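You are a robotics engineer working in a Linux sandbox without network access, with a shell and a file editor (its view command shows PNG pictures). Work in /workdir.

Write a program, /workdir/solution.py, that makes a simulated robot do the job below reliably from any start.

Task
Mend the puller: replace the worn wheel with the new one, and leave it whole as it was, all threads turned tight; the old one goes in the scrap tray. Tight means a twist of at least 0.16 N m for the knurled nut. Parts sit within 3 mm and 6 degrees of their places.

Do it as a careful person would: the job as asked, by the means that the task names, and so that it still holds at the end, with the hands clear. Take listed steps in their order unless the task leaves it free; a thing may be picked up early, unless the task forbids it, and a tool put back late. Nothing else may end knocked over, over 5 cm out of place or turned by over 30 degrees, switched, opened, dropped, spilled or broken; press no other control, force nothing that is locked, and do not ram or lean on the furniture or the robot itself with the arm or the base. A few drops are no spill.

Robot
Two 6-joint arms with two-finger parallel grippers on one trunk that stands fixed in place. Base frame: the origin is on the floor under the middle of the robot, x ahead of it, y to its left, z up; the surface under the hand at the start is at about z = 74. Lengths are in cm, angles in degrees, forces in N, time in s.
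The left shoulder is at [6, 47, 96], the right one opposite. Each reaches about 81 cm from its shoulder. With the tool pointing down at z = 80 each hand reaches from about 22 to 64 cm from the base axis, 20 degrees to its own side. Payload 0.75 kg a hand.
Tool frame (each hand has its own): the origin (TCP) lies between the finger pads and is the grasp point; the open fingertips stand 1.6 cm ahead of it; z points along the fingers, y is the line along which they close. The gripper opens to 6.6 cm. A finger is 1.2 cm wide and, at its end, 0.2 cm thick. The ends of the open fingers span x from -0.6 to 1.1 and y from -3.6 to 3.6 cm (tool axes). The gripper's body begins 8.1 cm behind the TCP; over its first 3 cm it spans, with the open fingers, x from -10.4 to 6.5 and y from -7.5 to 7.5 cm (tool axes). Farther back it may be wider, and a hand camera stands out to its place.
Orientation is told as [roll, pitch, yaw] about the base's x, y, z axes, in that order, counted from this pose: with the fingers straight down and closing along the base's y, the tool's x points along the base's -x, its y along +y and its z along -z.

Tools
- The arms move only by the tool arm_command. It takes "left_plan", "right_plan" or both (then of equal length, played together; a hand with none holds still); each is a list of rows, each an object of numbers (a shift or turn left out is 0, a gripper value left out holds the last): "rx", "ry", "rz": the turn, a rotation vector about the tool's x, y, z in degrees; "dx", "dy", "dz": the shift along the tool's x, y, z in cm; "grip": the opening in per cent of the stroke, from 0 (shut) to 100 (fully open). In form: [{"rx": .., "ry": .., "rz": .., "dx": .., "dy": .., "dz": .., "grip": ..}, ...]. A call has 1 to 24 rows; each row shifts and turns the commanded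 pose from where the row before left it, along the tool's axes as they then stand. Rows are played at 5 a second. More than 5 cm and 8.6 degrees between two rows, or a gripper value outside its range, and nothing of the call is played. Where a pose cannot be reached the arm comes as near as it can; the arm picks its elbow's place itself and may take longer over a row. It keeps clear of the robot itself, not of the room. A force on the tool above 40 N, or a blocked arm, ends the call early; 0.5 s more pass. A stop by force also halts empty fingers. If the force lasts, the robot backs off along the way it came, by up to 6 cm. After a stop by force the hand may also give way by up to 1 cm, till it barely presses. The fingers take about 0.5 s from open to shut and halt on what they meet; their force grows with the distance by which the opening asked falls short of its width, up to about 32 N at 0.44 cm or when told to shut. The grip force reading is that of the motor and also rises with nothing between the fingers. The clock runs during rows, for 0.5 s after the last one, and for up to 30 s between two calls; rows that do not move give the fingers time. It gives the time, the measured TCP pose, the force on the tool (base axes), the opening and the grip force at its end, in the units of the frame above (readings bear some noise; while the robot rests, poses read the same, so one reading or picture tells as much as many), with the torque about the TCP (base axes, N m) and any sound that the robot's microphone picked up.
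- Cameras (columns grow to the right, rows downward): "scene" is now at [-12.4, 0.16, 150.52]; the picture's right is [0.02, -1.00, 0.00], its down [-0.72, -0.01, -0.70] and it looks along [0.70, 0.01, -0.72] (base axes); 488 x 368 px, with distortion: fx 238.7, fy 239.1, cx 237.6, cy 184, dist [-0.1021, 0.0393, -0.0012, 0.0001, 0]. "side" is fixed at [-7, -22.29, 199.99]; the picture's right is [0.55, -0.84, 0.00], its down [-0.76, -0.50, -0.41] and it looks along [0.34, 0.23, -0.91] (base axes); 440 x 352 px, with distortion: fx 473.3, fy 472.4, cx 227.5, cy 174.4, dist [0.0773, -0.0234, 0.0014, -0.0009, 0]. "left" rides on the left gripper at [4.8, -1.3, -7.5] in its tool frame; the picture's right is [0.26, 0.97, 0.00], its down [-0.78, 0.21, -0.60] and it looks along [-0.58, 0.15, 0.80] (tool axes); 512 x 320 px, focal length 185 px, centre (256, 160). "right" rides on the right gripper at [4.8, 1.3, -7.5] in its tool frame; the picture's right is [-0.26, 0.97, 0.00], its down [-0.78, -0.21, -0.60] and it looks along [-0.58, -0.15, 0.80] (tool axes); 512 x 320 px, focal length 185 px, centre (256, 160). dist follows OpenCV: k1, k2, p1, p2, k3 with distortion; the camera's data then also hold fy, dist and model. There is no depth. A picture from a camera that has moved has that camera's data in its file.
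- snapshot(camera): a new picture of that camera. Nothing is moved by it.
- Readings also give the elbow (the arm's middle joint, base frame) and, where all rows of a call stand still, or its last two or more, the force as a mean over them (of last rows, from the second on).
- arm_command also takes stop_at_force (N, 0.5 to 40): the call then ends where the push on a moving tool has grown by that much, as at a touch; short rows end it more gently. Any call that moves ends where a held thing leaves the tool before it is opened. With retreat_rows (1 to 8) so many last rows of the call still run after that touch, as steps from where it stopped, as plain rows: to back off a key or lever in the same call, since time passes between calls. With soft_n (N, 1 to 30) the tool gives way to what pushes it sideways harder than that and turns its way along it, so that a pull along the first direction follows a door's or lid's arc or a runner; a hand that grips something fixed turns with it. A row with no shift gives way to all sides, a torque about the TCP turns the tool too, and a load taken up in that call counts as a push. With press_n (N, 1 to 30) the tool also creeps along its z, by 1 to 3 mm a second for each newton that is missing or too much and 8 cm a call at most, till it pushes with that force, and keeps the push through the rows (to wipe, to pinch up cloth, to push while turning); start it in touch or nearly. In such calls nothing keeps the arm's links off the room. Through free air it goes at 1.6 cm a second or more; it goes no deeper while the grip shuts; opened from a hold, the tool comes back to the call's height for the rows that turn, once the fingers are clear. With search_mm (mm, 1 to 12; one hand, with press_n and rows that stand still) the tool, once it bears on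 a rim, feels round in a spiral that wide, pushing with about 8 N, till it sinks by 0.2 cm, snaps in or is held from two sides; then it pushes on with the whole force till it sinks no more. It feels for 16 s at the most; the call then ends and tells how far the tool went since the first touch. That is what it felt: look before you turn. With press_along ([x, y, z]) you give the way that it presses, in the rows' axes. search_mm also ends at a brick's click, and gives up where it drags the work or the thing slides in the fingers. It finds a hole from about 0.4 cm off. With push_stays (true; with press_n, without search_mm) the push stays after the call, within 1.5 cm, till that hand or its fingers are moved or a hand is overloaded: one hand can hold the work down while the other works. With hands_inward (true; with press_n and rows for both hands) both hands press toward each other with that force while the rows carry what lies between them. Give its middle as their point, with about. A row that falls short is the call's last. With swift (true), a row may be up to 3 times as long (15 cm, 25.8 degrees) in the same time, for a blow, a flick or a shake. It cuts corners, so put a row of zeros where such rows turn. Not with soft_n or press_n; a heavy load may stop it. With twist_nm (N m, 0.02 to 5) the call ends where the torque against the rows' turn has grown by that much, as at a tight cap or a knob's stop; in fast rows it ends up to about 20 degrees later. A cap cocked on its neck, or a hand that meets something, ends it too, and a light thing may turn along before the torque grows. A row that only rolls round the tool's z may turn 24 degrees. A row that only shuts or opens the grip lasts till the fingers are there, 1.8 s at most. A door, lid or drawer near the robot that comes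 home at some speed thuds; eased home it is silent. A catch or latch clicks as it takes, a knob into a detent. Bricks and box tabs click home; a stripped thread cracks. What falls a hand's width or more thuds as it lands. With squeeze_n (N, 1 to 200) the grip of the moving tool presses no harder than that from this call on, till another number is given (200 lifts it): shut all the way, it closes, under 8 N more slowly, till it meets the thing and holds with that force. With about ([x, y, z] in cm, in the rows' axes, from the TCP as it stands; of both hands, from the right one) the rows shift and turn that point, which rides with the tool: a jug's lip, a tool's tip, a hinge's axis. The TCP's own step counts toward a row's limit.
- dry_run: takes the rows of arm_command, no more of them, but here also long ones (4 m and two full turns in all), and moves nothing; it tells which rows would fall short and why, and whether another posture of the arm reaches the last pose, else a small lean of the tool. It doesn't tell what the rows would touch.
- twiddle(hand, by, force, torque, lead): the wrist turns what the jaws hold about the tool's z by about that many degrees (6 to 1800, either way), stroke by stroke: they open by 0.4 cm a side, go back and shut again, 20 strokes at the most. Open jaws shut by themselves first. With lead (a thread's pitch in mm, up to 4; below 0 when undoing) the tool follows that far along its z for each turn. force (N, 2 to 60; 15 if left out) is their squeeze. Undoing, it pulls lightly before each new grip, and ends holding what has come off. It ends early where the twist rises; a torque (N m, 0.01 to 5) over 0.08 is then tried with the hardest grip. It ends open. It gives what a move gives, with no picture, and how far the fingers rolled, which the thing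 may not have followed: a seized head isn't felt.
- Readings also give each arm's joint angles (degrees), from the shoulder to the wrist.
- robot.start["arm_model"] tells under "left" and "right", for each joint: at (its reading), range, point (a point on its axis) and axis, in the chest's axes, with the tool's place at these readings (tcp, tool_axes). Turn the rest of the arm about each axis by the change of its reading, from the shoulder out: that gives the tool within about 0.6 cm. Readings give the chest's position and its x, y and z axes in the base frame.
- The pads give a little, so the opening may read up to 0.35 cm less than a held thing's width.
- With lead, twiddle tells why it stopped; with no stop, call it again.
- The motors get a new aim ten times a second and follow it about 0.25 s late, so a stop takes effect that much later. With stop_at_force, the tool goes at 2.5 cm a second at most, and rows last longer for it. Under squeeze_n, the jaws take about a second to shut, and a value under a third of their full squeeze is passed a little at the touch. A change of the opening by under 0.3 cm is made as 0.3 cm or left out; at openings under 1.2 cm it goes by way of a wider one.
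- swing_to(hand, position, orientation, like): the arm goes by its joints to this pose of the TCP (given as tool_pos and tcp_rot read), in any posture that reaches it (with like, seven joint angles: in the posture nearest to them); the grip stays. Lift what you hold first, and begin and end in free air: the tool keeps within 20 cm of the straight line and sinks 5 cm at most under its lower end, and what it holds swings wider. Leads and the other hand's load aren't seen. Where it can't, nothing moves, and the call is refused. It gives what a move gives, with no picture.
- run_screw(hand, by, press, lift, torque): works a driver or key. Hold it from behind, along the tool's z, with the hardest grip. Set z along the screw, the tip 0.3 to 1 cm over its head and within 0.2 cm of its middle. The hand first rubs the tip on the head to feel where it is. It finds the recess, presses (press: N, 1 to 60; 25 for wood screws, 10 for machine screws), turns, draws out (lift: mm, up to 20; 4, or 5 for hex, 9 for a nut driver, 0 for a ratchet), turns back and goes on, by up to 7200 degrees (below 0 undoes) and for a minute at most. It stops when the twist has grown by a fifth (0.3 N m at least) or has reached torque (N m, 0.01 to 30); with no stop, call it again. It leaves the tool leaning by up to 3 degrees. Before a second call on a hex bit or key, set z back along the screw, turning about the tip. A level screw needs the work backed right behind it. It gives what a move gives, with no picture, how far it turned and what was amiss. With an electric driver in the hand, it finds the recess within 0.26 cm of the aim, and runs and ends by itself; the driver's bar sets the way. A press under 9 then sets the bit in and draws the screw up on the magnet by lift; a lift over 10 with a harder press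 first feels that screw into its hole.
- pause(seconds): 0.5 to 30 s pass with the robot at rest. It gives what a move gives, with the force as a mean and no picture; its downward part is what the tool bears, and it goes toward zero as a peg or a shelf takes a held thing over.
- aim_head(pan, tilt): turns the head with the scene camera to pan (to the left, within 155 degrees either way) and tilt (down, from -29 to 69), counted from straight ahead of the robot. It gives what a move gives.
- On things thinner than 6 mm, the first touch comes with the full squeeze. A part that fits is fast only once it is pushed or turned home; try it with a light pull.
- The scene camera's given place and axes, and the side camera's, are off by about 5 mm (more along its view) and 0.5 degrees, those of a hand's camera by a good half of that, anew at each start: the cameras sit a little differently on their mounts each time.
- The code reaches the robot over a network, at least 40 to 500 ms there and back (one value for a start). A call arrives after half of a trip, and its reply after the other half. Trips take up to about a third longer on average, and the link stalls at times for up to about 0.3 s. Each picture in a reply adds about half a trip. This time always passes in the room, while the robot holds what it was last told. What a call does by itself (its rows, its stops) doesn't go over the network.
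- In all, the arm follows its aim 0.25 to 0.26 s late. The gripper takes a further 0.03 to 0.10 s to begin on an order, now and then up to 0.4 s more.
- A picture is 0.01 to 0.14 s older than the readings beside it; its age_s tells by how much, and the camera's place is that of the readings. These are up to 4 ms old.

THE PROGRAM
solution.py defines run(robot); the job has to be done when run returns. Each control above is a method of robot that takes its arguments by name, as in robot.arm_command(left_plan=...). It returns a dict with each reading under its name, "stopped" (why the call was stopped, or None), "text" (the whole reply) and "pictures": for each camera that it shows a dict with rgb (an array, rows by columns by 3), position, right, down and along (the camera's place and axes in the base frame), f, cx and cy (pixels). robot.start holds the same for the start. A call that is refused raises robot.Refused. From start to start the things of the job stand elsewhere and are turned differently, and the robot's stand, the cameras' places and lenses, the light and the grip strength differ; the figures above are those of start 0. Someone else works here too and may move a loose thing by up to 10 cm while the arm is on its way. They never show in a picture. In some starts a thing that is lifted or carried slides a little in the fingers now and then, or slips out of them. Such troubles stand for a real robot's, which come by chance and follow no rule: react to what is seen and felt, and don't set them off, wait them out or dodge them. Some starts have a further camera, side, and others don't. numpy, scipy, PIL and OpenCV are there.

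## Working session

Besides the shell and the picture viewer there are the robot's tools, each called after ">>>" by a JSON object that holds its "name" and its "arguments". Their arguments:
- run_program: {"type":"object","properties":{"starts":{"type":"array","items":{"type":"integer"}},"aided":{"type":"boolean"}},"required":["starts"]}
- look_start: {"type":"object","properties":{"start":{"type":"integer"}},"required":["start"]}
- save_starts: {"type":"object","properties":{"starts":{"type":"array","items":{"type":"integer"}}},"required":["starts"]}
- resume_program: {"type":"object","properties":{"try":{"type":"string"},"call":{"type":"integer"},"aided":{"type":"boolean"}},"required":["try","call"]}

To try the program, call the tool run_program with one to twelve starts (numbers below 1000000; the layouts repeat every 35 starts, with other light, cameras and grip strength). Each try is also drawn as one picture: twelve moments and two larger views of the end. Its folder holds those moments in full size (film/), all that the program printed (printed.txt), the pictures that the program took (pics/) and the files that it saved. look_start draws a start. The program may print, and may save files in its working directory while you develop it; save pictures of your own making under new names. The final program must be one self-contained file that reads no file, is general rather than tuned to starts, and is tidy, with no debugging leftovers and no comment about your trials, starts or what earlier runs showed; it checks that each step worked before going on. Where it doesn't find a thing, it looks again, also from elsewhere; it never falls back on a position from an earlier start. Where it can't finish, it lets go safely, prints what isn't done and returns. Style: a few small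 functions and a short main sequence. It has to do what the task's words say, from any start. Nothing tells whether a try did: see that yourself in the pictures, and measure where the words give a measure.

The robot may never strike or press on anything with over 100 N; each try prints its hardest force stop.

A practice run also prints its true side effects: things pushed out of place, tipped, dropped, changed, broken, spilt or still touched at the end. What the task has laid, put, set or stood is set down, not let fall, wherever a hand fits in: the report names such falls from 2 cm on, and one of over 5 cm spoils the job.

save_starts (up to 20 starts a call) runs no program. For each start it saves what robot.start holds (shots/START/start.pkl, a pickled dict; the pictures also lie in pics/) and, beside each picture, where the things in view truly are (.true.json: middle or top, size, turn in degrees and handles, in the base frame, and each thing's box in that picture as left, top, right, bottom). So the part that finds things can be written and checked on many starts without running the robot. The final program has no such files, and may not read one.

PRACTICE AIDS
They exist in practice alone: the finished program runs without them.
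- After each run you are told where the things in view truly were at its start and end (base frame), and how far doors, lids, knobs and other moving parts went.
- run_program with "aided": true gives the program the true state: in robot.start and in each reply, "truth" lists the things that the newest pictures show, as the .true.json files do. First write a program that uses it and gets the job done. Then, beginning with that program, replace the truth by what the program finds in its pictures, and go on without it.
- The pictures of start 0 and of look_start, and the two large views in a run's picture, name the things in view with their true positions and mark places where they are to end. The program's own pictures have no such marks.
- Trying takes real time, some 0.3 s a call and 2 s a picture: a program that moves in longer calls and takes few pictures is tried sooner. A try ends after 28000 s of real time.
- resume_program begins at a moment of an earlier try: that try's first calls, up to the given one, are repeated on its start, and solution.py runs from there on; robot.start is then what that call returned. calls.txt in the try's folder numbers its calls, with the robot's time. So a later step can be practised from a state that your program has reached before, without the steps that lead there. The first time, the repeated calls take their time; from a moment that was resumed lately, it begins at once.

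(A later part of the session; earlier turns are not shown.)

```bash
cd /workdir; sed -n 420,1100p dev/main.py
```

```text
    def solve(self, goal, q):
        for _ in range(20):
            T, J = self.forward(q)
            miss = way(T, goal)
            if abs(miss).max() < 2e-3:
                break
            q = q + np.clip(np.linalg.solve(J.T @ J + 1e-5 * np.eye(6), J.T @ miss), -10, 10)
        return q

    def note(self, reply):
        def read(what):
            return np.array(reply[f'{self.side}_{what}'])
        self.q = self.solve(frame(read('tool_pos'), tool_axes(read('tcp_rot'))), read('joint angles')[self.used])
        self.width, self.force, self.torque = float(read('width')), read('ft_force'), read('torque')

    def roll_angle(self, q):
        """How far the last joint has turned the hand about the tool's z."""
        return q[5] * np.sign(self.axes[5] @ self.home[:3, 2])

    def pose(self, change=0):
        error = self.error + change
        return frame(error[6:]) @ self.forward(self.q + error[:6])[0]

    def aimed(self, place, lean=0, swing=0):
        """The tool at a place, its fingers leaning away from the shoulder and its camera on the near side."""
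        dx, dy = place[:2] - self.shoulder[:2]
        return frame(place, tool_axes([0, -lean, np.degrees(np.arctan2(dy, dx)) + swing]))

    def span(self, pose):
        return norm(apply(pose, WRIST) - self.shoulder)

    def within_reach(self, pose):
        """The pose, leaned as far as is needed to bring the wrist within the arm's reach."""
        axis = np.cross(apply(pose, WRIST) - pose[:3, 3], self.shoulder - pose[:3, 3])
        poses = (frame(pose[:3, 3], turn(a * axis / norm(axis)) @ pose[:3, :3]) for a in np.arange(0, 40, 0.5))
        return next((T for T in poses if self.span(T) < REACH + 0.2), pose)

    def send(self, rows, **options):
        """Play rows; tells whether all were played."""
        for k in range(0, len(rows), 24):
            reply = self.robot.arm_command(**{self.side + '_plan': rows[k:k + 24]}, **options)
            self.note(reply)
            if self.held and self.width < 2 * SHAPES[self.held].body[2] - 0.8:
                name, self.held = self.held, None
                raise Setback(f'the {name} slipped out of the fingers')
            if reply['stopped'] or 'out of reach' in reply['text']:
                self.slack = np.zeros(6)
                return False
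        return True

    def move(self, *goals, step=2.5, **options):
        """Go straight through these poses, aiming each joint beyond its goal by what its friction holds back."""
        start, q, slack, rows = self.pose(), self.q, self.slack, []
        last = self.forward(q + slack)[0]
        for goal in map(self.within_reach, goals):
            leg = way(start, goal)
            n = int(max(np.ceil(norm(leg[:3]) / step), np.ceil(norm(leg[3:]) / 6), 1))
            for f in np.arange(1, n + 1) / n:
                via = frame(start[:3, 3] + f * leg[:3] - self.error[6:], turn(f * leg[3:]) @ start[:3, :3])
                change = self.solve(via, q + self.error[:6]) - self.error[:6] - q
                slack = np.clip(slack + 10 * self.PLAY * change, -self.PLAY, self.PLAY)
                q = q + change
                aim = self.forward(q + slack)[0]
                row, last = inv(last) @ aim, aim
                parts = int(max(np.ceil(norm(row[:3, 3]) / 4.8), np.ceil(norm(rotvec(row)) / 8.4), 1))
                numbers = np.r_[row[:3, 3], rotvec(row)] / parts
                rows += [dict(zip(('dx', 'dy', 'dz', 'rx', 'ry', 'rz'), numbers.tolist()))] * parts
            start = goal
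        before = self.q
        if not self.send(rows + [{'dx': 0.0}], **options):
            return False
        self.slack = np.where(abs(self.q - before) > 0.25, slack, np.clip(q + slack - self.q, -self.PLAY, self.PLAY))
        return True

    def go(self, *goals, **options):
        if not self.move(*goals, **options):
            raise Setback(f'the {self.side} arm was held up on its way')

    def travel(self, goal):
        """Go to a pose by way of a height that clears the shaft."""
        ends = [raised(T, max(TRAVEL - T[2, 3], 0)) for T in (self.pose(), goal)]
        if abs(self.solve(goal, self.q)[5]) > 170:
            ends.insert(1, rolled(ends[0], -self.roll_angle(self.q)))
        self.go(*ends, goal, step=3.5)

    def rest(self):
        here = self.pose()
        self.go(raised(here, max(TRAVEL - here[2, 3], 0)), self.aimed(here[:3, 3] * (1, 1, 0) + (0, 0, TABLE + 27), 35),
                self.aimed(np.array([28, 33 * self.sign, TABLE + 36]), 25), step=4)

    def grip(self, opening, squeeze=FIRM):
        self.send([{'grip': min(100 * opening / STROKE, 100.0)}, {'dx': 0.0}], squeeze_n=squeeze)

    def roll_to(self, angle, step=23.0, **options):
        """Turn the hand about its own axis, following the thread; tells whether it got there."""
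        by = angle - self.roll_angle(self.q)
        n = int(abs(by) / step) + 1
        return self.send([{'rz': by / n, 'dz': PITCH * by / 360 / n}] * n + [{'dx': 0.0}], **options)

    def push(self, force, rows):
        """Creep along the fingers, or back with a force below 0, up to that force; gives how far the hand rose."""
        before = self.pose()[2, 3]
        self.send([{'dx': 0.0}] * rows, press_n=abs(force), press_along=[0, 0, 1 if force > 0 else -1])
        self.slack = np.zeros(6)
        return self.pose()[2, 3] - before

    def snapshot(self):
        picture = Picture(self.robot.snapshot(camera=self.side)['pictures'][self.side])
        picture.pose = self.pose() @ self.mount
        return picture

    def look(self):
        """A picture with the fingers and the load masked; measures on the way how the load sits in the hand."""
        picture, hulls = self.snapshot(), finger_hulls(self.width)
        if self.held:
            for spreads, search in (((0.15, 0.15, 0.05, 1, 1), 8), ((0.4, 0.4, 0.4, 6, 6), 20)):
                pose, share = fit_part(picture, self.held, self.pose() @ self.load, spreads, search)
                if share > 0.55:
                    self.load = inv(self.pose()) @ pose
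                    break
            z0, z1, radius = SHAPES[self.held].body
            hulls.append(apply(self.load, np.vstack([ring(radius + 0.1, z, 24) for z in (z0, z1)])))
        for hull in hulls:
            picture.hide(apply(inv(self.mount), hull))
        return picture

    def find_camera(self):
        """Measure from the open fingers' edges where the camera sits on the hand."""
        def placed(x):
            return inv(self.mount) @ frame(x)
        x, _, share = fit(self.snapshot(), placed, lambda eye: finger_edges(self.width), 0.4 ** 2 * np.eye(3), 18)
        if share > 0.8:
            self.mount = inv(placed(x))
        return share > 0.8

    def sight(self, bench, search=8):
        """Correct the arm's errors from a picture of the puller; gives the picture, or None if it did not fit."""
        picture = self.look()
        doubt = self.doubt + np.diag(np.square(np.r_[0.06 + 0.02 * abs(self.q - self.q_seen), [0.04] * 3]))
        x, doubt, share = fit_puller(picture, lambda x: inv(self.pose(x) @ self.mount) @ bench.puller,
                                     bench.stack, doubt, search)
        if share < 0.7:
            self.doubt = self.doubt + 0.1 * self.DOUBT
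            return None
        self.error, self.doubt, self.q_seen = self.error + x, doubt, self.q
        picture.pose = self.pose() @ self.mount
        return picture


# ---------------------------------------------------------------- the bench

class Bench:
    """Where everything is: the puller and its stack, the tray, the loose parts, the free wood and the obstacles."""

    def __init__(self, robot):
        self.robot, self.loose, self.working = robot, {}, None
        self.arms = [Arm(robot, 'left'), Arm(robot, 'right')]
        self.stack = ['worn wheel', 'sleeve', 'wheel', 'pulley', 'nut']
        for picture in self.views():
            if self.survey(picture):
                return
        raise Stuck('the puller, the tray or the new wheel is not to be seen')

    def snapshot(self):
        return Picture(self.robot.snapshot(camera='scene')['pictures']['scene'])

    def views(self):
        yield self.snapshot()
        for pan, tilt in ((0, 55), (25, 52), (-25, 52)):
            self.robot.aim_head(pan=pan, tilt=tilt)
            yield self.snapshot()

    def survey(self, picture):
        area = grid((45, 0, TABLE), 54, 1)[25:85]
        rough, _ = match(picture, PULLER_SWATCHES, area, range(-90, 91, 15))
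        yaws = rotvec(rough)[2] + np.arange(-12, 13, 2)
        rough, score = match(picture, PULLER_SWATCHES, grid(rough[:3, 3], 2, 0.25), yaws)
        x, _, _ = fit(picture, lambda x: inv(picture.pose) @ nudged(rough, x), plate_edges,
                      np.diag(np.square([0.5, 0.5, 0.01, 0.01, 0.01, 5])))
        self.puller = nudged(rough, x)
        self.axis = self.puller[:3, 3]
        self.tray = self.spot_tray(picture, self.axis, 36)
        spare = self.spot_part(picture, 'new wheel', self.axis, 36)
        if score < 0.5 or self.tray is None or spare is None:
            return False
        self.loose['new wheel'] = spare
        near_side = (picture.pose[:3, 3] - self.axis) * (1, 1, 0)
        treads = [self.axis + 2.7 * near_side / norm(near_side) + ring(0.4, SEATS[k] + 1) for k in (0, 2)]
        if np.argmax(picture.has('brown', np.array(treads)).mean(1)) == 1:
            self.stack[0], self.stack[2] = self.stack[2], self.stack[0]
        self.chart(picture)
        return True

    @staticmethod
    def spot_tray(picture, near, reach):
        rough, _ = match(picture, TRAY_SWATCHES, grid(near, reach, 1), range(0, 90, 15))
        pose, score = match(picture, TRAY_SWATCHES, grid(rough[:3, 3], 2, 0.25), range(0, 90, 5))
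        return pose if score > 0.5 else None

    def spot_part(self, picture, name, near, reach):
        """Where a loose part stands by its colours, or None."""
        places = grid((*near[:2], TABLE), reach, 0.4).reshape(-1, 3)
        taken = [place for other, place in self.loose.items() if other != name] + [self.axis]
        places = places[norm(places[:, None] - taken, axis=2).min(1) > 3]
        pose, score = match(picture, part_swatches(name), places)
        return pose[:3, 3] if score > 0.4 else None

    def chart(self, picture):
        """Map the free wood; whatever else covers the bench and is not known counts as a tall obstacle."""
        cells = grid(self.axis, 45, 0.5)
        wood = ndimage.binary_opening(ndimage.binary_closing(picture.has('wood', cells, 0) > 0.5), iterations=2)
        patches, _ = ndimage.label(wood)
        wood = patches == np.argmax(np.bincount(patches[wood]))
        for corners in (apply(self.puller, np.vstack([square(7.2, 0), ring(3, TIP + 1)])),
                        apply(self.tray, np.vstack([square(7.2, 0), square(7.2, 3)])),
                        self.loose['new wheel'] + np.vstack([ring(4, 0), ring(4, 2.2)])):
            picture.hide(apply(inv(picture.pose), corners))
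        known = ~picture.shows(picture.project(apply(inv(picture.pose), cells))) & (norm(cells - self.axis, axis=2) < 36)
        top = np.zeros(wood.shape, np.uint8)
        cv2.fillConvexPoly(top, cv2.convexHull(cv2.findNonZero(wood.astype(np.uint8))), 1)
        tall = ndimage.binary_opening((top > 0) & ~wood & ~known, iterations=2)
        self.tall = cells[tall & ~ndimage.binary_erosion(tall)][::3]
        room = 0.5 * ndimage.distance_transform_edt(wood)[::3, ::3]
        self.spots, self.room = cells[::3, ::3][room > 3.4], room[room > 3.4]

    def in_tray(self, place):
        return abs(apply(inv(self.tray), place)[:2]).max() < 4.5

    def ground(self, place):
        """The point of the bench, the tray's floor or the puller's plate that lies under a place."""
        on_plate = abs(apply(inv(self.puller), place)[:2]).max() < 5.5
        return np.r_[place[:2], TABLE + 0.8 * on_plate + TRAY_FLOOR * self.in_tray(place)]

    def seat(self, level):
        return self.axis + SEATS[level] * UP

    def columns(self, but, shaft):
        """The obstacles as upright columns (x, y, top, radius), without one part, and maybe without the shaft."""
        groups = [(self.tall + 18 * UP, 0.3), (apply(self.puller, square(5.5, 0.8, 8)), 0.5),
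                  (apply(self.tray, square(5.8, 3, 10)), 0.3)]
        groups += [([place + 2.4 * UP], SHAPES[name].body[2]) for name, place in self.loose.items() if name != but]
        groups += [([self.axis + (TIP + 0.3) * UP], 2.8)] * shaft
        return np.vstack([np.c_[points, np.full(len(points), radius)] for points, radius in groups])


# ---------------------------------------------------------------- choosing an arm and a grasp

Plan = namedtuple('Plan', 'cost arm lean swing foot end')


def grasp_pose(arm, foot, lean, swing):
    """The hand round a part that stands on foot, with the fingertips half a centimetre over that."""
    axes, a = arm.aimed(foot, lean, swing)[:3, :3], np.radians(lean)
    return frame(foot + (0.5 + 0.82 * np.cos(a) + 0.6 * np.sin(a)) * UP - axes @ PAD, axes)


def strain(arm, pose, columns):
    """A cost for a pose that stretches the arm, straightens its wrist or brings the hand near an obstacle."""
    if arm.span(pose) > REACH:
        return 1000
    wrist, span = apply(pose, WRIST) - arm.shoulder, arm.span(raised(pose, max(TRAVEL - pose[2, 3], 0)))
    pitch = np.arcsin(wrist[2] / norm(wrist)) - np.arccos(norm(wrist) / 60.6)
    forearm = np.r_[np.cos(pitch) * wrist[:2] / norm(wrist[:2]), np.sin(pitch)]
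    bend = np.degrees(np.arccos(forearm @ pose[:3, 2]))
    balls = np.vstack([np.c_[apply(pose, HAND[:, :3]), HAND[:, 3]], np.r_[arm.shoulder + wrist - 9 * forearm, 5.5]])
    aside = np.maximum(norm(balls[:, None, :2] - columns[:, :2], axis=2) - columns[:, 3], 0)
    gap = (np.hypot(aside, np.maximum(balls[:, None, 2] - columns[:, 2], 0)) - balls[:, 3:]).min()
    return 0.4 * max(span - 56, 0) ** 2 + 0.03 * max(35 - bend, 0) ** 2 + 4 * max(2 - gap, 0) ** 2 + 50 * (gap < 0.3)


def best_grasp(arm, bench, name, feet, lean):
    """The cheapest (cost, swing, foot, pose) for a part at one of these feet, which come with costs of their own."""
    on_shaft = norm(feet[0][0][:2] - bench.axis[:2]) < 1
    columns, options = bench.columns(name, not on_shaft), []
    for foot, extra in feet:
        for swing in range(-90, 91, 15) if len(feet) == 1 else (-40, 0, 40):
            pose = grasp_pose(arm, foot, lean, swing)
            palm_on_tip = on_shaft and apply(inv(pose), bench.axis + TIP * UP)[2] < -7.1
            cost = extra + strain(arm, pose, columns) + (swing / 45) ** 2 + 1000 * palm_on_tip
            options.append((cost, swing, foot, pose))
    return min(options, key=lambda option: option[0])


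def nut_hand(bench):
    """The nut is turned by the nearer arm, with the least lean that its reach allows."""
    arm, foot = min(bench.arms, key=lambda arm: norm(arm.shoulder - bench.axis)), bench.axis + THREAD_START * UP
    return arm, next((lean for lean in range(15) if arm.span(grasp_pose(arm, foot, lean, 0)) < REACH), 15)


def plan(bench, name, source, targets, hands):
    """Among these (arm, lean), the one that serves best at both ends of a part's way; None if none does."""
    plans = []
    for arm, lean in hands:
        cost, swing = best_grasp(arm, bench, name, [(source, 0)], lean)[:2] if source is not None else (0, 0)
        if cost < 500:
            more, _, foot, end = best_grasp(arm, bench, name, targets, lean)
            cost += more + 3 * (arm is not bench.working) + (lean / 20) ** 2
            plans.append(Plan(cost, arm, lean, swing, foot, end))
    return min((option for option in plans if option.cost < 500), key=lambda option: option.cost, default=None)


def parking(bench, name):
    """Free spots on the bench, each with a cost: near the puller, with wood all round, apart from other parts."""
    others = [place for other, place in bench.loose.items() if other != name] + [bench.axis]
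    apart = norm(bench.spots[:, None] - others, axis=2).min(1)
    away = norm(bench.spots - bench.axis, axis=1)
    cost = 0.2 * away + 1.5 * np.maximum(5.5 - bench.room, 0) ** 2 + np.maximum(9 - apart, 0) ** 2
    if name == 'nut':
        cost += np.maximum(norm((bench.spots - nut_hand(bench)[0].shoulder)[:, :2], axis=1) - 52, 0) ** 2
    good = np.flatnonzero((apart > 6) & (away < 27))
    if len(good) < 2:
        raise Stuck(f'there is no room to lay the {name} down')
    return [(bench.spots[k], cost[k]) for k in good[np.argsort(cost[good])][:100:2]]


# ---------------------------------------------------------------- handling

def viewpoints(arm, place):
    """Poses from which the hand's camera sees a place from several sides."""
    lean = np.clip(3 * (norm((place - arm.shoulder)[:2]) - 57), 12, 35)
    for more, swing in ((0, 0), (3, 35), (3, -35), (8, 15), (8, -15), (15, 0)):
        yield arm.aimed(place + 8 * UP, lean + more, swing) @ frame((3, 0, -15.5))


def call_up(arm, bench):
    """Make this the working arm; the first time, it finds its camera and its errors from views of the puller."""
    if bench.working is not arm:
        (bench.working or bench.arms[arm.sign > 0]).rest()
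        bench.working = arm
    if arm.calibrated:
        return
    camera_found, views = False, 0
    for pose in viewpoints(arm, bench.axis):
        arm.travel(pose)
        camera_found = camera_found or arm.find_camera()
        views += bool(camera_found and arm.sight(bench, 14 if views else 33))
        if views == 3:
            break
    if not views:
        raise Stuck(f'the {arm.side} hand does not see the puller')
    arm.calibrated = True


def stand_off(pose):
    """The hand drawn back along its fingers till it clears the shaft."""
    return backed(pose, np.clip((TRAVEL - 2 - pose[2, 3]) / -pose[2, 2], 3, 16))


def carrying(arm, foot, planned):
    """The hand's pose, near the planned one, that holds the load upright on this foot."""
    axes = planned[:3, :3] @ arm.load[:3, :3]
    return frame(foot, turn(np.degrees(np.cross(axes[:, 2], UP))) @ axes) @ inv(arm.load)


def height_on_shaft(picture, bench, name, guess):
    """How high the foot of a part on the shaft is, or None if the picture does not show it there."""
    pose, share = fit_part(picture, name, frame(bench.axis + guess * UP), (0.06, 0.06, 0.5, 1, 1), 8)
    return pose[2, 3] - TABLE if share > 0.5 else None


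def check_seated(arm, bench):
    """Draw the open hand back and see that the stack's top part sits in its place."""
    name, seat = bench.stack[-1], SEATS[len(bench.stack) - 1]
    arm.go(stand_off(arm.pose()), step=1.5)
    picture = arm.sight(bench)
    height = picture and height_on_shaft(picture, bench, name, seat)
    if not height or abs(height - seat) > 0.45:
        raise Setback(f'the {name} is not seen in its place')


def locate(arm, bench, name, reach):
    """Find a loose part with the hand's camera near where it was last seen."""
    picture = arm.look()
    rough = bench.spot_part(picture, name, bench.loose[name], reach)
    if rough is not None:
        pose, share = fit_part(picture, name, frame(bench.ground(rough)), (0.5, 0.5, 0.1, 0.5, 0.5), 6)
        if share > 0.5:
            bench.loose[name] = bench.ground(pose[:3, 3])
            return True
    return False


def close_on(arm, name, foot, squeeze=FIRM):
    arm.grip(0, squeeze)
    if abs(arm.width + 0.1 - 2 * SHAPES[name].body[2]) > 0.35:
        raise Setback(f'the fingers did not close on the {name}')
    arm.held, arm.load = name, inv(arm.pose()) @ frame(foot)
    arm.load[1, 3] = 0


def let_go(arm):
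    arm.held = None
    arm.grip(STROKE)


def reach_stack(arm, bench, grasp):
    arm.travel(stand_off(grasp))
    if not arm.sight(bench):
        raise Setback('the stack does not look as it should')
    arm.go(backed(grasp, 2.5))
    arm.sight(bench, 0)
    arm.go(backed(grasp, 1), step=1)
    arm.go(grasp, step=0.5)


def take_off(arm, bench, name, lean, swing):
    """Slide the top part off the shaft, held so lightly that it can right itself instead of jamming."""
    foot = bench.seat(len(bench.stack) - 1)
    grasp = grasp_pose(arm, foot, lean, swing)
    reach_stack(arm, bench, grasp)
    close_on(arm, name, foot, GENTLE)
    bench.stack.pop()
    arm.go(carrying(arm, foot + 1.5 * UP, grasp), step=0.75)
    arm.go(carrying(arm, bench.axis + (TIP + 2) * UP, grasp), step=1.5)
    arm.grip(0)


def pick_up(arm, bench, name, lean, swing):
    def grasp():
        return grasp_pose(arm, bench.loose[name], lean, swing)
    planned = bench.loose[name]
    for go, back, reach in ((arm.travel, 11, 12), (arm.go, 4, 2)):
        go(backed(grasp(), back))
        if not locate(arm, bench, name, reach) or norm(bench.loose[name] - planned) > 2.5:
            raise Setback(f'the {name} is not where it was')
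    arm.go(backed(grasp(), 1.5), step=1)
    arm.go(grasp(), step=0.5)
    close_on(arm, name, bench.loose[name])
    del bench.loose[name]
    arm.go(raised(arm.pose(), 3), step=1)


def lay_down(arm, bench, foot, planned):
    name = arm.held
    arm.travel(carrying(arm, foot + 4.5 * UP, planned))
    picture = arm.look()
    if name == 'worn wheel':
        tray = bench.spot_tray(picture, foot, 12)
        if tray is None or norm((tray[:3, 3] - foot)[:2]) > 1.8:
            raise Setback('the tray is not where it was')
    arm.go(carrying(arm, foot + 1.2 * UP, planned), step=1.2)
    arm.move(carrying(arm, foot - 0.25 * UP, planned), step=0.5)
    reached = (arm.pose() @ arm.load)[:3, 3]
    if reached[2] > foot[2] + 1:
        bench.room[norm(bench.spots - foot, axis=1) < 6] = 0
        raise Setback(f'something lies where the {name} was to go')
    bench.loose[name] = bench.ground(reached)
    let_go(arm)
    arm.go(backed(arm.pose(), 7), step=1.5)
    if not locate(arm, bench, name, 3):
        raise Setback(f'the {name} is not seen where it was laid')


def line_up(arm, bench, planned):
    """Bring the load just over the shaft's tip; gives the hand's pose for any height of the load."""
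    def at(z):
        return carrying(arm, bench.axis + z * UP, planned)
    arm.travel(backed(at(5.5), 12 / -planned[2, 2]) @ frame((2.5, 0, 0)))
    if not arm.sight(bench):
        raise Setback('the stack does not look as it should')
    arm.go(at(TIP + 2.5))
    arm.sight(bench)
    arm.go(at(TIP + 1.3), step=0.6)
    arm.go(at(TIP + 0.4), step=0.4)
    return at


def put_on(arm, bench, planned):
    name, seat = arm.held, SEATS[len(bench.stack)]
    at = line_up(arm, bench, planned)
    arm.grip(0, GENTLE)
    for z in sorted({12.7, 11.2, seat + 1, seat - 0.2}, reverse=True):
        arm.go(at(z), step=0.4 if z > 11 else 1)
        if arm.pose()[2, 3] > at(z)[2, 3] + 1:
            raise Setback(f'the {name} does not slide down the shaft')
    let_go(arm)
    bench.stack.append(name)
    check_seated(arm, bench)


# ---------------------------------------------------------------- the nut

def nut_follows(arm):
    """Pull lightly at the held nut; tells whether it comes along."""
    return arm.push(-4, 8) > 0.4


def regrip_nut(arm, bench, lean, height, roll):
    """Open, roll the hand back to this side of its range, and grip the nut again."""
    let_go(arm)
    arm.roll_to(roll)
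    grasp = rolled(grasp_pose(arm, bench.axis + height * UP, lean, 0), roll)
    arm.go(raised(grasp, 1))
    arm.go(grasp, step=0.5)
    close_on(arm, 'nut', bench.axis + height * UP)


def unscrew(arm, bench, lean):
    """Turn the nut off in strokes; ends holding it over the shaft."""
    reach_stack(arm, bench, grasp_pose(arm, bench.seat(4) + 0.5 * UP, lean, 0))
    for stroke in range(12):
        regrip_nut(arm, bench, lean, min(SEATS[4] + stroke * PITCH * SWEEP / 360, THREAD_START), SWEEP / 2)
        arm.roll_to(-SWEEP / 2)
        if nut_follows(arm):
            bench.stack.pop()
            arm.go(raised(arm.pose(), 2), step=1)
            arm.roll_to(0)
            return
    let_go(arm)
    raise Stuck('the nut does not come off')


def start_nut(arm, bench, planned):
    """Press the nut onto the thread and turn it a little; it is let go only once it withstands a pull."""
    line_up(arm, bench, planned)
    arm.push(6, 16)
    arm.roll_to(SWEEP / 2, press_n=5)
    if nut_follows(arm):
        raise Setback('the nut did not catch the thread')
    bench.stack.append('nut')


def twist_tight(arm):
    """Turn on by small steps; tells whether the twist got to its mark."""
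    for _ in range(12):
        if arm.roll_angle(arm.q) > 169:
            break
        arm.send([{'rz': 3.0}, {'dx': 0.0}])
        if -arm.torque @ arm.pose()[:3, 2] > TIGHT:
            return True
    return False


def tighten(arm, bench, lean):
    for stroke in range(12):
        regrip_nut(arm, bench, lean, max(THREAD_START - (stroke + 0.5) * PITCH * SWEEP / 360, SEATS[4]), -SWEEP / 2)
        if not arm.roll_to(SWEEP / 2, step=13.7, twist_nm=0.2) and twist_tight(arm):
            let_go(arm)
            arm.roll_to(0)
            return check_seated(arm, bench)
    let_go(arm)
    raise Stuck('the nut does not get tight')


# ---------------------------------------------------------------- the steps of the job

def fetch(bench, name, targets, hands=None):
    """Get a part into a hand, from wherever it is; gives the plan for its way on, or None if there is none."""
    if bench.working and bench.working.held:
        return plan(bench, name, None, targets, [(bench.working, bench.working.lean)])
    on_shaft = name in bench.stack
    hands = hands or [(arm, lean) for arm in bench.arms for lean in (0, 10, 20, 30, 40)]
    how = plan(bench, name, bench.seat(len(bench.stack) - 1) if on_shaft else bench.loose[name], targets, hands)
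    if how:
        call_up(how.arm, bench)
        how.arm.lean = how.lean
        if on_shaft and name == 'nut':
            unscrew(how.arm, bench, how.lean)
        else:
            (take_off if on_shaft else pick_up)(how.arm, bench, name, how.lean, how.swing)
    return how


def set_aside(bench, name, hands=None):
    """Lay a part on a free spot of the bench, or the worn wheel in the tray."""
    targets = [(bench.ground(bench.tray[:3, 3]), 0)] if name == 'worn wheel' else parking(bench, name)
    how = fetch(bench, name, targets, hands)
    if how is None:
        raise Stuck(f'the {name} or a place for it is out of reach')
    lay_down(how.arm, bench, how.foot, how.end)


def remove(bench, name):
    if name not in bench.loose or (name == 'worn wheel' and not bench.in_tray(bench.loose[name])):
        set_aside(bench, name, [nut_hand(bench)] if name == 'nut' else None)


def install(bench, name):
    arm, lean = nut_hand(bench)
    if name not in bench.stack:
        how = fetch(bench, name, [(bench.seat(len(bench.stack)), 0)], [(arm, lean)] if name == 'nut' else None)
        if how is None:
            set_aside(bench, name)
            raise Setback(f'the {name} had to be brought within reach')
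        (start_nut if name == 'nut' else put_on)(how.arm, bench, how.end)
    elif name == 'nut':
        call_up(arm, bench)
        reach_stack(arm, bench, grasp_pose(arm, bench.axis + THREAD_START * UP, lean, 0))
    if name == 'nut':
        tighten(arm, bench, lean)


def on_shaft(arm, bench, name):
    """Look at the puller; tells whether this part is on top of its stack."""
    seat = SEATS[len(bench.stack)] + 0.5 * (name == 'nut')
    for pose in viewpoints(arm, bench.axis):
        arm.travel(pose)
        picture = arm.sight(bench, 14)
        if picture:
            return not arm.held and height_on_shaft(picture, bench, name, seat) is not None
    raise Stuck('the puller does not look as it should')


def search(arm, bench, name):
    """Look for a loose part from several sides, farther and farther round its last place."""
    for pose, reach in zip(viewpoints(arm, bench.loose[name]), (12, 12, 12, 22, 22, 30)):
        arm.travel(pose)
        if locate(arm, bench, name, reach):
            return
    raise Stuck(f'the {name} is not to be found')


def recover(bench, name):
    """After a setback: bring the hand clear and find out where the part and the tray are."""
    arm = bench.working
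    last = bench.ground(arm.pose()[:3, 3])
    if name in bench.stack:
        bench.stack.remove(name)
        arm.held = None
    if arm.held:
        arm.move(raised(arm.pose(), max(TRAVEL - arm.pose()[2, 3], 0)), step=1.5)
        arm.grip(0)
    else:
        let_go(arm)
        arm.move(stand_off(arm.pose()))
    if name not in bench.loose and on_shaft(arm, bench, name):
        bench.stack.append(name)
    elif not arm.held:
        bench.loose.setdefault(name, last)
        search(arm, bench, name)
    if name == 'worn wheel':
        tray = bench.spot_tray(bench.snapshot(), bench.tray[:3, 3], 14)
        bench.tray = bench.tray if tray is None else tray


def persist(step, bench, name):
    """Do a step; after a setback, take stock and try it again."""
    for attempt in range(7):
        try:
            if attempt:
                recover(bench, name)
            return step(bench, name)
        except Setback as setback:
            print(f'Setback: {setback}.')
    raise Stuck(f'the {name} could not be moved')


def run(robot):
    bench = Bench(robot)
    above = bench.stack[bench.stack.index('worn wheel') + 1:]
    for name in above[::-1] + ['worn wheel']:
        persist(remove, bench, name)
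    for name in ['new wheel'] + above:
        persist(install, bench, name)
    bench.working.rest()
```

```bash
cd /workdir; cat dev/ed.py; echo ----; cat dev/off.py; echo ----; cat sm.py; echo ----; cat lg.sh; echo ----; ls runs | tail -30; ls; cat dev/t7.py
```

```text
class Ed:
    def __init__(s,f='/workdir/dev/main.py'): s.f=f; s.s=open(f).read()
    def __call__(s,a,b):
        assert s.s.count(a)==1,(s.s.count(a),a)
        s.s=s.s.replace(a,b); open(s.f,'w').write(s.s)
    def between(s,a,b,new):
        assert s.s.count(a)==1,(s.s.count(a),a)
        i=s.s.index(a); j=s.s.index(b,i+len(a)) if b else len(s.s)
        s.s=s.s[:i]+new+s.s[j:]; open(s.f,'w').write(s.s)
----
import sys, pickle, glob, json, numpy as np, cv2
sys.path.insert(0,'/workdir'); sys.path.insert(0,'/workdir/dev')
from PIL import Image
import main as M
from main import *
np.set_printoptions(precision=2, suppress=True, linewidth=200)
def load(run):
    P=pickle.load(open(f'/workdir/runs/{run}/log.pkl','rb'))
    files=sorted(f for f in glob.glob(f'/workdir/runs/{run}/pics/*.png') if ('left' in f or 'right' in f) and not f.split('/')[-1].startswith('000'))
    assert len(files)==len(P),(len(files),len(P))
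    for p,f in zip(P,files): p['file']=f
    return P
def pic(p):
    d=dict(p['data']); d['rgb']=np.array(Image.open(p['file']).convert('RGB')); q=Picture(d); q.pose=p['pose']@p['mount']; return q
def draw(q,items,s=2):
    im=cv2.resize(q.rgb.astype(np.uint8),None,fx=s,fy=s,interpolation=cv2.INTER_CUBIC)
    for T,model,col in items:
        C=inv(q.pose)@T; e=model(inv(C)[:3,3]); uv=q.project(apply(C,e[:,:3]))
        for u in uv: cv2.circle(im,tuple(int(x) for x in np.clip((u+0.5)*s,-9999,9999)),1,col,-1)
    return im
def save(ims,cols=2,f='/workdir/v/a.png'):
    while len(ims)%cols: ims.append(ims[0]*0)
    Image.fromarray(np.vstack([np.hstack(ims[i:i+cols]) for i in range(0,len(ims),cols)])).save(f)
def state(run,n):
    d, arms, working, c0 = pickle.loads(pickle.load(open('/workdir/runs/%s/ck.pkl' % run, 'rb'))[n])
    b = Bench.__new__(Bench); b.__dict__.update(d); b.robot = None; b.arms = []
    for x in arms:
        a = Arm.__new__(Arm); a.__dict__.update(x); a.robot = None; b.arms.append(a)
    b.working = next((a for a in b.arms if a.side == working), None)
    return b
----
"""summary of runs: python3 sm.py 022"""
import sys,glob,re,numpy as np
for d in sorted(glob.glob('/workdir/runs/%s_*'%sys.argv[1]),key=lambda s:int(s.split('start')[-1])):
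    try: L=open(d+'/log.txt').read().split('\n')
    except Exception: print(d,'no log'); continue
    sh=[float(l.split('share')[1].split()[0]) for l in L if 'fit9' in l]
    ps=[float(re.findall(r',([\d.]+)\)',l)[-1]) for l in L if 'fit_part' in l]
    F=[np.array(re.findall(r'F \[(.*?)\]',l)[0].split(),float) for l in L if ' move ' in l]
    tw=[re.findall(r'\[(.*?)\]',l)[0].split(',')[2].strip() for l in L if 'roll 3 ' in l]
    plans=[re.findall(r'plan (.*?) -> \(([\d.]+),(\w)\w+,(\d+),(-?\d+)',l) for l in L if ' plan ' in l]
    print('##',d.split('/')[-1],'t',L[-2].split()[1] if len(L)>2 else '','fit9 min',sorted(sh)[:3],'part min',sorted(ps)[:3],'Fmax %.0f'%max([np.linalg.norm(f) for f in F]+[0]),'twist',' '.join(tw))
    print('   ',' '.join('%s:%s%s/%s(%.0f)'%(p[0][0][:3],p[0][2],p[0][3],p[0][4],float(p[0][1])) for p in plans if p))
    for i,l in enumerate(L):
        if ('PRINT' in l or '!!' in l and 'torque grew' not in l or l.startswith('<run') or 'Error' in l): print('   ',l[:170])
----
# lg.sh run from to
awk -v a=$2 -v b=$3 '$1>=a && $1<=b' runs/$1/log.txt | grep -v "${4:-zzzz}" | cut -c1-${5:-165}
----
006_start0
006_start2
006_start3
007_start2
008_start0
009_start0
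010_start0
011_start0
012_start0
013_start0
013_start35
014_start0
015_start0
016_start0
017_start0
018_start0
019_start0
020_start0
021_start1
021_start2
021_start3
022_start10
022_start26
022_start3
022_start32
022_start4
022_start5
022_start6
022_start7
023_start26
__pycache__
all.txt
dev
lg.sh
mk.sh
mont.py
pics
runs
shots
sm.py
solution.py
start0
truth.py
v
from off import *
import collections
for run in sys.argv[1:]:
    ck=pickle.load(open(f'/workdir/runs/{run}/ck.pkl','rb')); P=load(run)
    T={}
    for p in P:
        for t in p['truth']:
            if 'cone' in t['name']: T.setdefault((round(t['centre'][0]/4),round(t['centre'][1]/4)),[]).append((p['n'],tuple(t['centre']),t['size']))
    for k,v in T.items():
        ch=[(b[0],b[1]) for a,b in zip(v,v[1:]) if a[1]!=b[1]]
        if ch: print(run,'cone changes',v[0],ch)
    cones=np.array([v[0][1] for v in T.values()]); out=[]
    for n in ck:
        b=state(run,n); a=b.working
        if a is None or not a.calibrated: continue
        c0=pickle.loads(ck[n])[3]; off=c0-b.axis
        balls=apply(a.pose(),HAND[:,:3])+off
        d=np.hypot(np.maximum(norm(balls[:,None,:2]-cones[:,:2],axis=2)-2.0,0),np.maximum(balls[:,None,2]-91,0))-HAND[:,3:]
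        i,j=np.unravel_index(d.argmin(),d.shape); out.append((round(d.min(),1),n,a.side[0],int(i),cones[j][:2].tolist()))
    print(run,sorted(out)[:3])
```

View /workdir/start0/pics/000_scene.png

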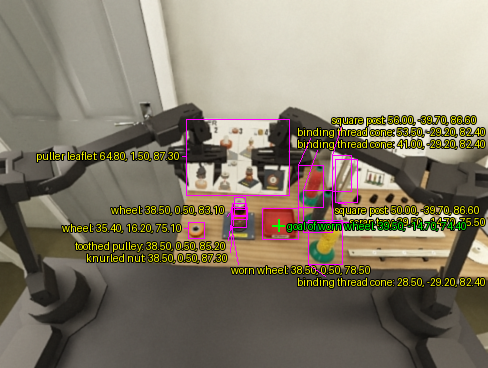

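```bash
cd /workdir; python3 sm.py 022; grep -n "pulley" runs/022_start7/log.txt | head -40; sh lg.sh 022_start7 60 110 "zzzz" | head -70
```

```text
## 022_start3 t 776 fit9 min [0.75, 0.76, 0.76] part min [0.71, 0.73, 0.76] Fmax 17 twist 0.15 0.29 0.53
    nut:r0/0(11) pul:r20/0(4) whe:r10/0(6) sle:l10/0(6) wor:r30/-30(20) wor:r30/-30(17) new:l30/-60(8) sle:l10/0(0) whe:l10/15(0) pul:l10/-15(1) nut:r0/-45(9)
    149  309    !! ['stopped in row 5 (right hand): the held thing left the tool; the commanded pose is now the measured one']
    149  309 PRINT Setback: the worn wheel slipped out of the fingers.
    309  627    !! ['stopped in row 12 (right hand): the held thing left the tool; the commanded pose is now the measured one']
    309  627 PRINT Setback: the nut slipped out of the fingers.
    324  651 PRINT Setback: the fingers did not close on the nut.
    340  681 PRINT Setback: the fingers did not close on the nut.
    362  727 PRINT Setback: the fingers did not close on the nut.
## 022_start4 t 619 fit9 min [0.82, 0.89, 0.9] part min [0.28, 0.47, 0.68] Fmax 20 twist 0.12 0.32
    nut:r0/0(5) pul:r10/0(3) whe:r0/0(3) sle:r0/0(7) wor:r30/-45(15) new:r30/0(4) new:r30/0(4) sle:r0/15(0) whe:r0/0(0) pul:r10/0(0) nut:r0/0(0)
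    158  312    !! ['stopped in row 5 (right hand): the held thing left the tool; the commanded pose is now the measured one']
    158  312 PRINT Setback: the new wheel slipped out of the fingers.
    208  395 PRINT Setback: the sleeve is not seen in its place.
## 022_start5 t 469 fit9 min [0.69, 0.75, 0.78] part min [0.1, 0.14, 0.17] Fmax 17 twist 
    nut:l0/0(8) pul:l10/0(4) whe:l10/0(4) sle:l30/-30(9) wor:l30/-30(17) wor:l30/0(16) wor:l30/0(17) new:r30/-45(6) sle:r30/-90(10) whe:l10/0(3) pul:l10/-15(0) pul:l40/0(35) pul:l40/0(35) pul:l40/0(35) pul:l40/0(35) pul:l40/0(35) pul:l40/0(35)
    118  219    !! ['heard: thud', 'stopped in row 12 (left hand): the held thing left the tool; the commanded pose is now the measured one']
    118  219 PRINT Setback: the sleeve slipped out of the fingers.
    136  247 PRINT Setback: the tray is not where it was.
    143  261 PRINT Setback: the tray is not where it was.
    235  410 PRINT Setback: the pulley is not where it was.
    243  421 PRINT Setback: the pulley is not where it was.
    249  430 PRINT Setback: the pulley is not where it was.
    255  438 PRINT Setback: the pulley is not where it was.
    263  449 PRINT Setback: the pulley is not where it was.
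    269  458 PRINT Setback: the pulley is not where it was.
    277  469 PRINT Setback: the pulley is not where it was.
    <run_path>.Stuck: the pulley could not be moved
    277  469 PRINT <run_path>.Stuck: the pulley could not be moved
## 022_start6 t 535 fit9 min [0.8, 0.85, 0.9] part min [0.65, 0.74, 0.76] Fmax 18 twist 0.19 0.51
    nut:l0/0(7) pul:l10/0(3) whe:l10/0(3) sle:l10/0(4) wor:l30/30(14) new:l30/60(5) sle:l10/0(0) whe:l10/0(0) whe:l10/0(0) pul:l10/0(0) nut:l0/0(1)
    203  343 PRINT Setback: the wheel does not slide down the shaft.
    219  365    !! ["left hand out of reach, approached as far as the arm can: row 1 (row 1: the arm can't take that pose from this posture; short by 0.0 cm and 3.0 degrees)"
## 022_start7 t 443 fit9 min [0.79, 0.83, 0.84] part min [0.37, 0.41, 0.41] Fmax 16 twist 
    nut:l0/0(13) pul:l10/0(4) whe:l20/0(5) sle:l20/0(7) wor:r30/-30(20) new:l30/-45(7) sle:l20/15(3) whe:l20/0(2) pul:l10/0(0) pul:l10/0(0) pul:l10/0(0) pul:l10/0(0) pul:l10/0(0) pul:l10/0(0) pul:l10/0(0)
    221  385 PRINT Setback: the pulley is not where it was.
    229  395 PRINT Setback: the pulley is not where it was.
    237  404 PRINT Setback: the pulley is not where it was.
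    245  414 PRINT Setback: the pulley is not where it was.
    253  424 PRINT Setback: the pulley is not where it was.
    261  434 PRINT Setback: the pulley is not where it was.
    269  443 PRINT Setback: the pulley is not where it was.
    <run_path>.Stuck: the pulley could not be moved
    269  443 PRINT <run_path>.Stuck: the pulley could not be moved
## 022_start10 t 192 fit9 min [0.85, 0.88, 0.89] part min [] Fmax 5 twist 
    nut:l0/0(8)
    <run_path>.Stuck: the nut does not come off
    100  192 PRINT <run_path>.Stuck: the nut does not come off
## 022_start26 t 413 fit9 min [0.84, 0.84, 0.87] part min [0.78, 0.78, 0.79] Fmax 15 twist 
    nut:l0/0(11) pul:l10/0(3) whe:l10/0(3) sle:l20/0(4) wor:r30/-30(20) new:l30/-15(18) sle:l20/0(2) sle:l10/-45(1) sle:l10/-45(1) sle:l10/-30(1) sle:l10/-45(1) sle:l10/-45(1) sle:l10/-45(1)
    184  336 PRINT Setback: the sleeve is not where it was.
    193  348    !! ["left hand out of reach, approached as far as the arm can: row 1 (row 1: the arm would meet the robot's body; short by 0.4 cm and 0.0 degrees)"]
    193  348 PRINT Setback: the left arm was held up on its way.
    202  362    !! ["left hand out of reach, approached as far as the arm can: row 2 (row 2: the arm would meet the robot's body; short by 0.8 cm and 0.0 degrees)"]
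    202  362 PRINT Setback: the left arm was held up on its way.
    211  374    !! ["left hand out of reach, approached as far as the arm can: row 1 (row 1: the arm would meet the robot's body; short by 0.5 cm and 0.0 degrees)"]
    211  374 PRINT Setback: the left arm was held up on its way.
    220  387    !! ["left hand out of reach, approached as far as the arm can: row 2 (row 2: the arm would meet the robot's body; short by 0.9 cm and 0.0 degrees)"]
    220  387 PRINT Setback: the left arm was held up on its way.
    229  400    !! ["left hand out of reach, approached as far as the arm can: row 2 (row 2: the arm would meet the robot's body; short by 0.9 cm and 0.0 degrees)"]
    229  400 PRINT Setback: the left arm was held up on its way.
    238  413    !! ["left hand out of reach, approached as far as the arm can: row 1 (row 1: the arm would meet the robot's body; short by 0.7 cm and 0.0 degrees)"]
    238  413 PRINT Setback: the left arm was held up on its way.
    <run_path>.Stuck: the sleeve could not be moved
    238  413 PRINT <run_path>.Stuck: the sleeve could not be moved
## 022_start32 t 424 fit9 min [0.84, 0.85, 0.86] part min [0.21, 0.3, 0.31] Fmax 16 twist 
    nut:l7/0(14) pul:l20/0(4) whe:l20/0(4) sle:l20/0(7) wor:r30/-30(20) new:l30/-45(7) sle:l20/-60(3) whe:l20/0(1) pul:l20/0(1) pul:l20/0(1) pul:l20/0(1) pul:l20/0(1) pul:l20/0(1) pul:l20/0(1) pul:l20/0(1)
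     99  182 PRINT Setback: the pulley is not seen where it was laid.
    232  381 PRINT Setback: the pulley is not where it was.
    240  389 PRINT Setback: the pulley is not where it was.
    246  396 PRINT Setback: the pulley is not where it was.
    252  402 PRINT Setback: the pulley is not where it was.
    258  409 PRINT Setback: the pulley is not where it was.
    266  417 PRINT Setback: the pulley is not where it was.
    272  424 PRINT Setback: the pulley is not where it was.
    <run_path>.Stuck: the pulley could not be moved
    272  424 PRINT <run_path>.Stuck: the pulley could not be moved
1:  1    0    TRUE wheel [-0.6 13.9  0. ] tilt 0 yaw -30.0; wheel [0. 0. 8.] tilt 0 yaw -90.0; toothed pulley [ 0.    0.   10.15] tilt 0 yaw -90.0; knurled nut [ 0.   0.  12.3] tilt 0 yaw -90.0; worn wheel [0.  0.  3.4] tilt 0 yaw -90.0; scrap tray [  1.  -15.2   0. ] tilt 0 yaw -90.0
87: 73  149    plan pulley -> (4.16,left,10,0,[27.47 -1.13 74.  ],[27.4  -0.97 76.4 ])
88: 73  149 == take_off left  pulley 10 0
101: 85  168    TRUE toothed pulley [-12.    -2.2    5.15] tilt 2 yaw -101.0
103: 85  168    fit_part pulley -> ([27.53 -1.4  79.17],0.89)
108: 90  175    TRUE toothed pulley [-11.9   -2.    -0.05] tilt 0 yaw -101.0
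110: 90  175    fit_part pulley -> ([27.54 -1.21 74.05],0.97)
300:217  380    plan pulley -> (0.33,left,10,0,[39.47  0.37 84.2 ],[39.37  0.51 86.6 ])
301:217  380 == pick_up left  pulley 10 0
304:219  383    fit_part pulley -> ([27.52 -1.32 74.06],0.92)
307:221  385    fit_part pulley -> ([27.44 -0.78 74.03],0.41)
308:221  385 PRINT Setback: the pulley is not where it was.
309:221  385 == recover  pulley
312:223  389 == search left  pulley
315:225  390    fit_part pulley -> ([27.46 -1.36 74.04],0.95)
316:225  390    plan pulley -> (0.33,left,10,0,[39.47  0.37 84.2 ],[39.37  0.51 86.6 ])
317:225  390 == pick_up left  pulley 10 0
320:227  393    fit_part pulley -> ([27.54 -1.32 74.06],0.97)
323:229  395    fit_part pulley -> ([27.43 -0.82 74.01],0.37)
324:229  395 PRINT Setback: the pulley is not where it was.
325:229  395 == recover  pulley
328:231  398 == search left  pulley
331:233  400    fit_part pulley -> ([27.43 -1.37 74.05],0.93)
332:233  400    plan pulley -> (0.33,left,10,0,[39.47  0.37 84.2 ],[39.37  0.51 86.6 ])
333:233  400 == pick_up left  pulley 10 0
336:235  402    fit_part pulley -> ([27.53 -1.29 74.06],0.97)
339:237  404    fit_part pulley -> ([27.42 -0.81 74.04],0.48)
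340:237  404 PRINT Setback: the pulley is not where it was.
341:237  404 == recover  pulley
344:239  408 == search left  pulley
347:241  410    fit_part pulley -> ([27.44 -1.39 74.05],0.96)
348:241  410    plan pulley -> (0.33,left,10,0,[39.47  0.37 84.2 ],[39.37  0.51 86.6 ])
349:241  410 == pick_up left  pulley 10 0
352:243  412    fit_part pulley -> ([27.52 -1.33 74.06],0.96)
355:245  414    fit_part pulley -> ([27.21 -0.53 74.  ],0.43)
356:245  414 PRINT Setback: the pulley is not where it was.
357:245  414 == recover  pulley
360:247  418 == search left  pulley
363:249  419    fit_part pulley -> ([27.45 -1.4  74.05],0.96)
364:249  419    plan pulley -> (0.33,left,10,0,[39.47  0.37 84.2 ],[39.37  0.51 86.6 ])
 60  125    l move [ 0.    0.   16.52] miss [-0.11  0.07 -0.2 ] 0.2 F [-4.5  6.7 -1.7] w 6.59
 61  127    l move [ 0.    0.   15.52] miss [ 0.12 -0.23  0.68] 0.9 F [ 0.9 -1.4  3.4] w 6.59
 62  128    grip 0 3.65 33.5
 63  132    roll -310 [0.08, -0.12, -0.04] [4.2, -5.7, 6.2] j6 154.4
 64  135    push -4 rose 1.29 at [ 0.    0.13 17.48] F [-6.7 10.3 -3.2]
 65  136    l move [ 0.    0.13 19.48] miss [-0.07  0.14 -0.83] 0.2 F [ 0.6 -1.1 -4.2] w 3.63
 66  138    roll 155 [0.0, 0.08, -0.02] [1.6, -3.4, -2.5] j6 0.6
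 66  138 == lay_down left  [30.47 10.87 74.  ] [30.47 10.87 76.32]
 67  142    l move [-9.24 10.56  7.45] miss [-0.04 -0.22  0.48] 0.9 F [ 1.8 -1.2  1.8] w 3.63
 68  142    TRUE knurled nut [-9.6 10.   5. ] tilt 7 yaw 173.0
 68  142    held est [-9.01 10.25  4.98] load [-0.28  0.    2.95]
 68  142    fit_part nut -> ([30.25 10.65 78.94],0.76)
 69  144    l move [-9.03 10.53  4.19] miss [ 0.02  0.14 -0.19] 0.3 F [-0.3  0.6  0.7] w 3.63
 70  145    l move [-9.03 10.53  2.74] miss [-0.07  0.02  0.2 ] 0.4 F [-2.7  3.9  7.2] w 3.63
 71  147    grip 100 6.59 0.1
 72  149    l move [-8.95 10.46  9.83] miss [-0.08  0.08 -0.33] 0.7 F [ 0.   0.1 -4.3] w 6.59
 73  149    TRUE spacer sleeve [0.  0.  5.6] tilt 0 yaw -90.0; knurled nut [-9.3 10.2  0. ] tilt 0 yaw 174.0
 73  149    match 1.00 [30.39 10.89 74.  ]
 73  149    fit_part nut -> ([30.32 10.88 73.95],0.87)
 73  149    plan pulley -> (4.16,left,10,0,[27.47 -1.13 74.  ],[27.4  -0.97 76.4 ])
 73  149 == take_off left  pulley 10 0
 74  152    l move [-0.61  0.84 17.5 ] miss [0.24 0.05 0.43] 1.0 F [ 1.9 -1.1  2.7] w 6.59
 75  152    fit9 share 0.90 [ 0.07  0.02 -0.12  0.02 -0.01  0.05  0.05  0.04 -0.01]
 76  154    l move [-0.35  0.49 15.06] miss [-0.07  0.07 -0.26] 0.7 F [-1.4  2.4  1.8] w 6.59
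 77  154    fit9 share 0.89 [ 0.02 -0.08 -0.03  0.    0.06 -0.02  0.   -0.01 -0.02]
 78  156    l move [-0.2   0.28 13.58] miss [ 0.06 -0.11  0.24] 0.5 F [ 1.2 -0.2  2.1] w 6.59
 79  158    l move [-0.1   0.14 12.6 ] miss [-0.06  0.01 -0.08] 0.2 F [-1.1  1.9  2. ] w 6.59
 80  160    grip 0 4.41 9.2
 81  162    l move [-0.17  0.25 13.82] miss [-0.    0.07 -0.87] 0.6 F [ 4.7 -3.7 -7.1] w 4.41
 82  164    l move [-0.17  0.25 18.17] miss [-0.27  0.01 -0.  ] 0.5 F [ 0.7 -0.1 -6.7] w 4.41
 83  165    grip 0 4.37 31.6
 83  165 == lay_down left  [27.47 -1.13 74.  ] [27.4  -0.97 76.4 ]
 84  168    l move [-12.12  -1.23   6.62] miss [ 0.08 -0.24  0.66] 0.9 F [ 0.5 -1.3  0.3] w 4.37
 85  168    TRUE toothed pulley [-12.    -2.2    5.15] tilt 2 yaw -101.0
 85  168    held est [-11.9   -1.76   5.17] load [0.06 0.   2.14]
 85  168    fit_part pulley -> ([27.53 -1.4  79.17],0.89)
 86  170    l move [-12.05  -1.24   3.32] miss [0.19 0.16 0.  ] 0.4 F [-3.9  6.7  1. ] w 4.37
 87  171    l move [-12.05  -1.24   1.87] miss [ 0.11 -0.04  0.21] 0.1 F [-3.2  8.2  3.3] w 4.37
 88  173    grip 100 6.57 0.1
 89  175    l move [-12.29  -0.35   8.98] miss [-0.14  0.09 -0.61] 0.5 F [ 3.8 -7.9 -3.4] w 6.57
 90  175    TRUE toothed pulley [-11.9   -2.    -0.05] tilt 0 yaw -101.0
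 90  175    match 0.79 [27.57 -0.57 74.  ]
 90  175    fit_part pulley -> ([27.54 -1.21 74.05],0.97)
 90  175    plan wheel -> (4.73,left,20,0,[48.47 10.87 74.  ],[48.21 11.1  76.42])
 90  175 == take_off left  wheel 20 0
 91  178    l move [-1.7   2.37 17.5 ] miss [0.02 0.   0.57] 0.6 F [ 0.6 -0.9  1.2] w 6.57
 92  178    fit9 share 0.91 [ 0.07  0.07 -0.13  0.01  0.1   0.03  0.03  0.04  0.03]
 93  180    l move [-0.7   0.97 12.76] miss [-0.14  0.05 -0.14] 0.4 F [-4.6  6.8  0.9] w 6.57
 94  180    fit9 share 0.92 [ 0.06 -0.1   0.05  0.   -0.02  0.02  0.03  0.02  0.04]
 95  182    l move [-0.4   0.56 11.36] miss [0.2  0.08 0.02] 0.4 F [-4.2  6.   0. ] w 6.57
 96  183    l move [-0.2   0.28 10.42] miss [ 0.05  0.02 -0.01] 0.1 F [-5.1  7.4  0.9] w 6.57
 97  185    grip 0 5.46 8.7
 98  187    l move [-0.1   0.15 11.92] miss [-0.06  0.09 -1.24] 0.9 F [  6.3  -7.5 -10.5] w 5.44
 99  189    l move [-0.1   0.15 18.47] miss [-0.3   0.12  0.49] 0.4 F [-0.5 -0.9 -4.5] w 5.44
100  191    grip 0 5.38 32.2
100  191 == lay_down left  [48.47 10.87 74.  ] [48.21 11.1  76.42]
101  193    l move [ 8.87 10.62  6.92] miss [ 0.04 -0.04  0.45] 1.0 F [ 1.3 -1.2  1.3] w 5.38
102  193    TRUE wheel [ 8.9 10.5  4.8] tilt 2 yaw -74.0
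102  193    held est [ 9.05 10.42  4.95] load [0.66 0.   2.33]
102  193    fit_part wheel -> ([48.64 10.67 78.94],0.87)
103  196    l move [ 8.79 10.72  3.64] miss [ 0.12 -0.02 -0.08] 0.4 F [-4.   3.9  1.5] w 5.38
104  197    l move [ 8.79 10.72  2.19] miss [ 0.09 -0.12  0.37] 0.3 F [-2.   2.1  9.2] w 5.38
105  199    grip 100 6.57 0.1
106  201    l move [ 7.05 12.2   8.82] miss [-0.06 -0.04 -0.45] 0.6 F [ 6.1 -6.4 -2.4] w 6.57
107  201    TRUE wheel [ 8.8 10.5  0. ] tilt 0 yaw -74.0
107  201    match 1.00 [48.56 10.74 74.  ]
107  201    fit_part wheel -> ([48.6  10.68 74.02],0.96)
107  201    plan sleeve -> (7.43,left,20,0,[ 28.97 -10.13  74.  ],[28.67 -9.97 76.42])
107  201 == take_off left  sleeve 20 0
108  204    l move [-2.21  3.08 17.5 ] miss [-0.4   0.07  0.58] 1.0 F [-0.1 -1.4  2.7] w 6.57
```

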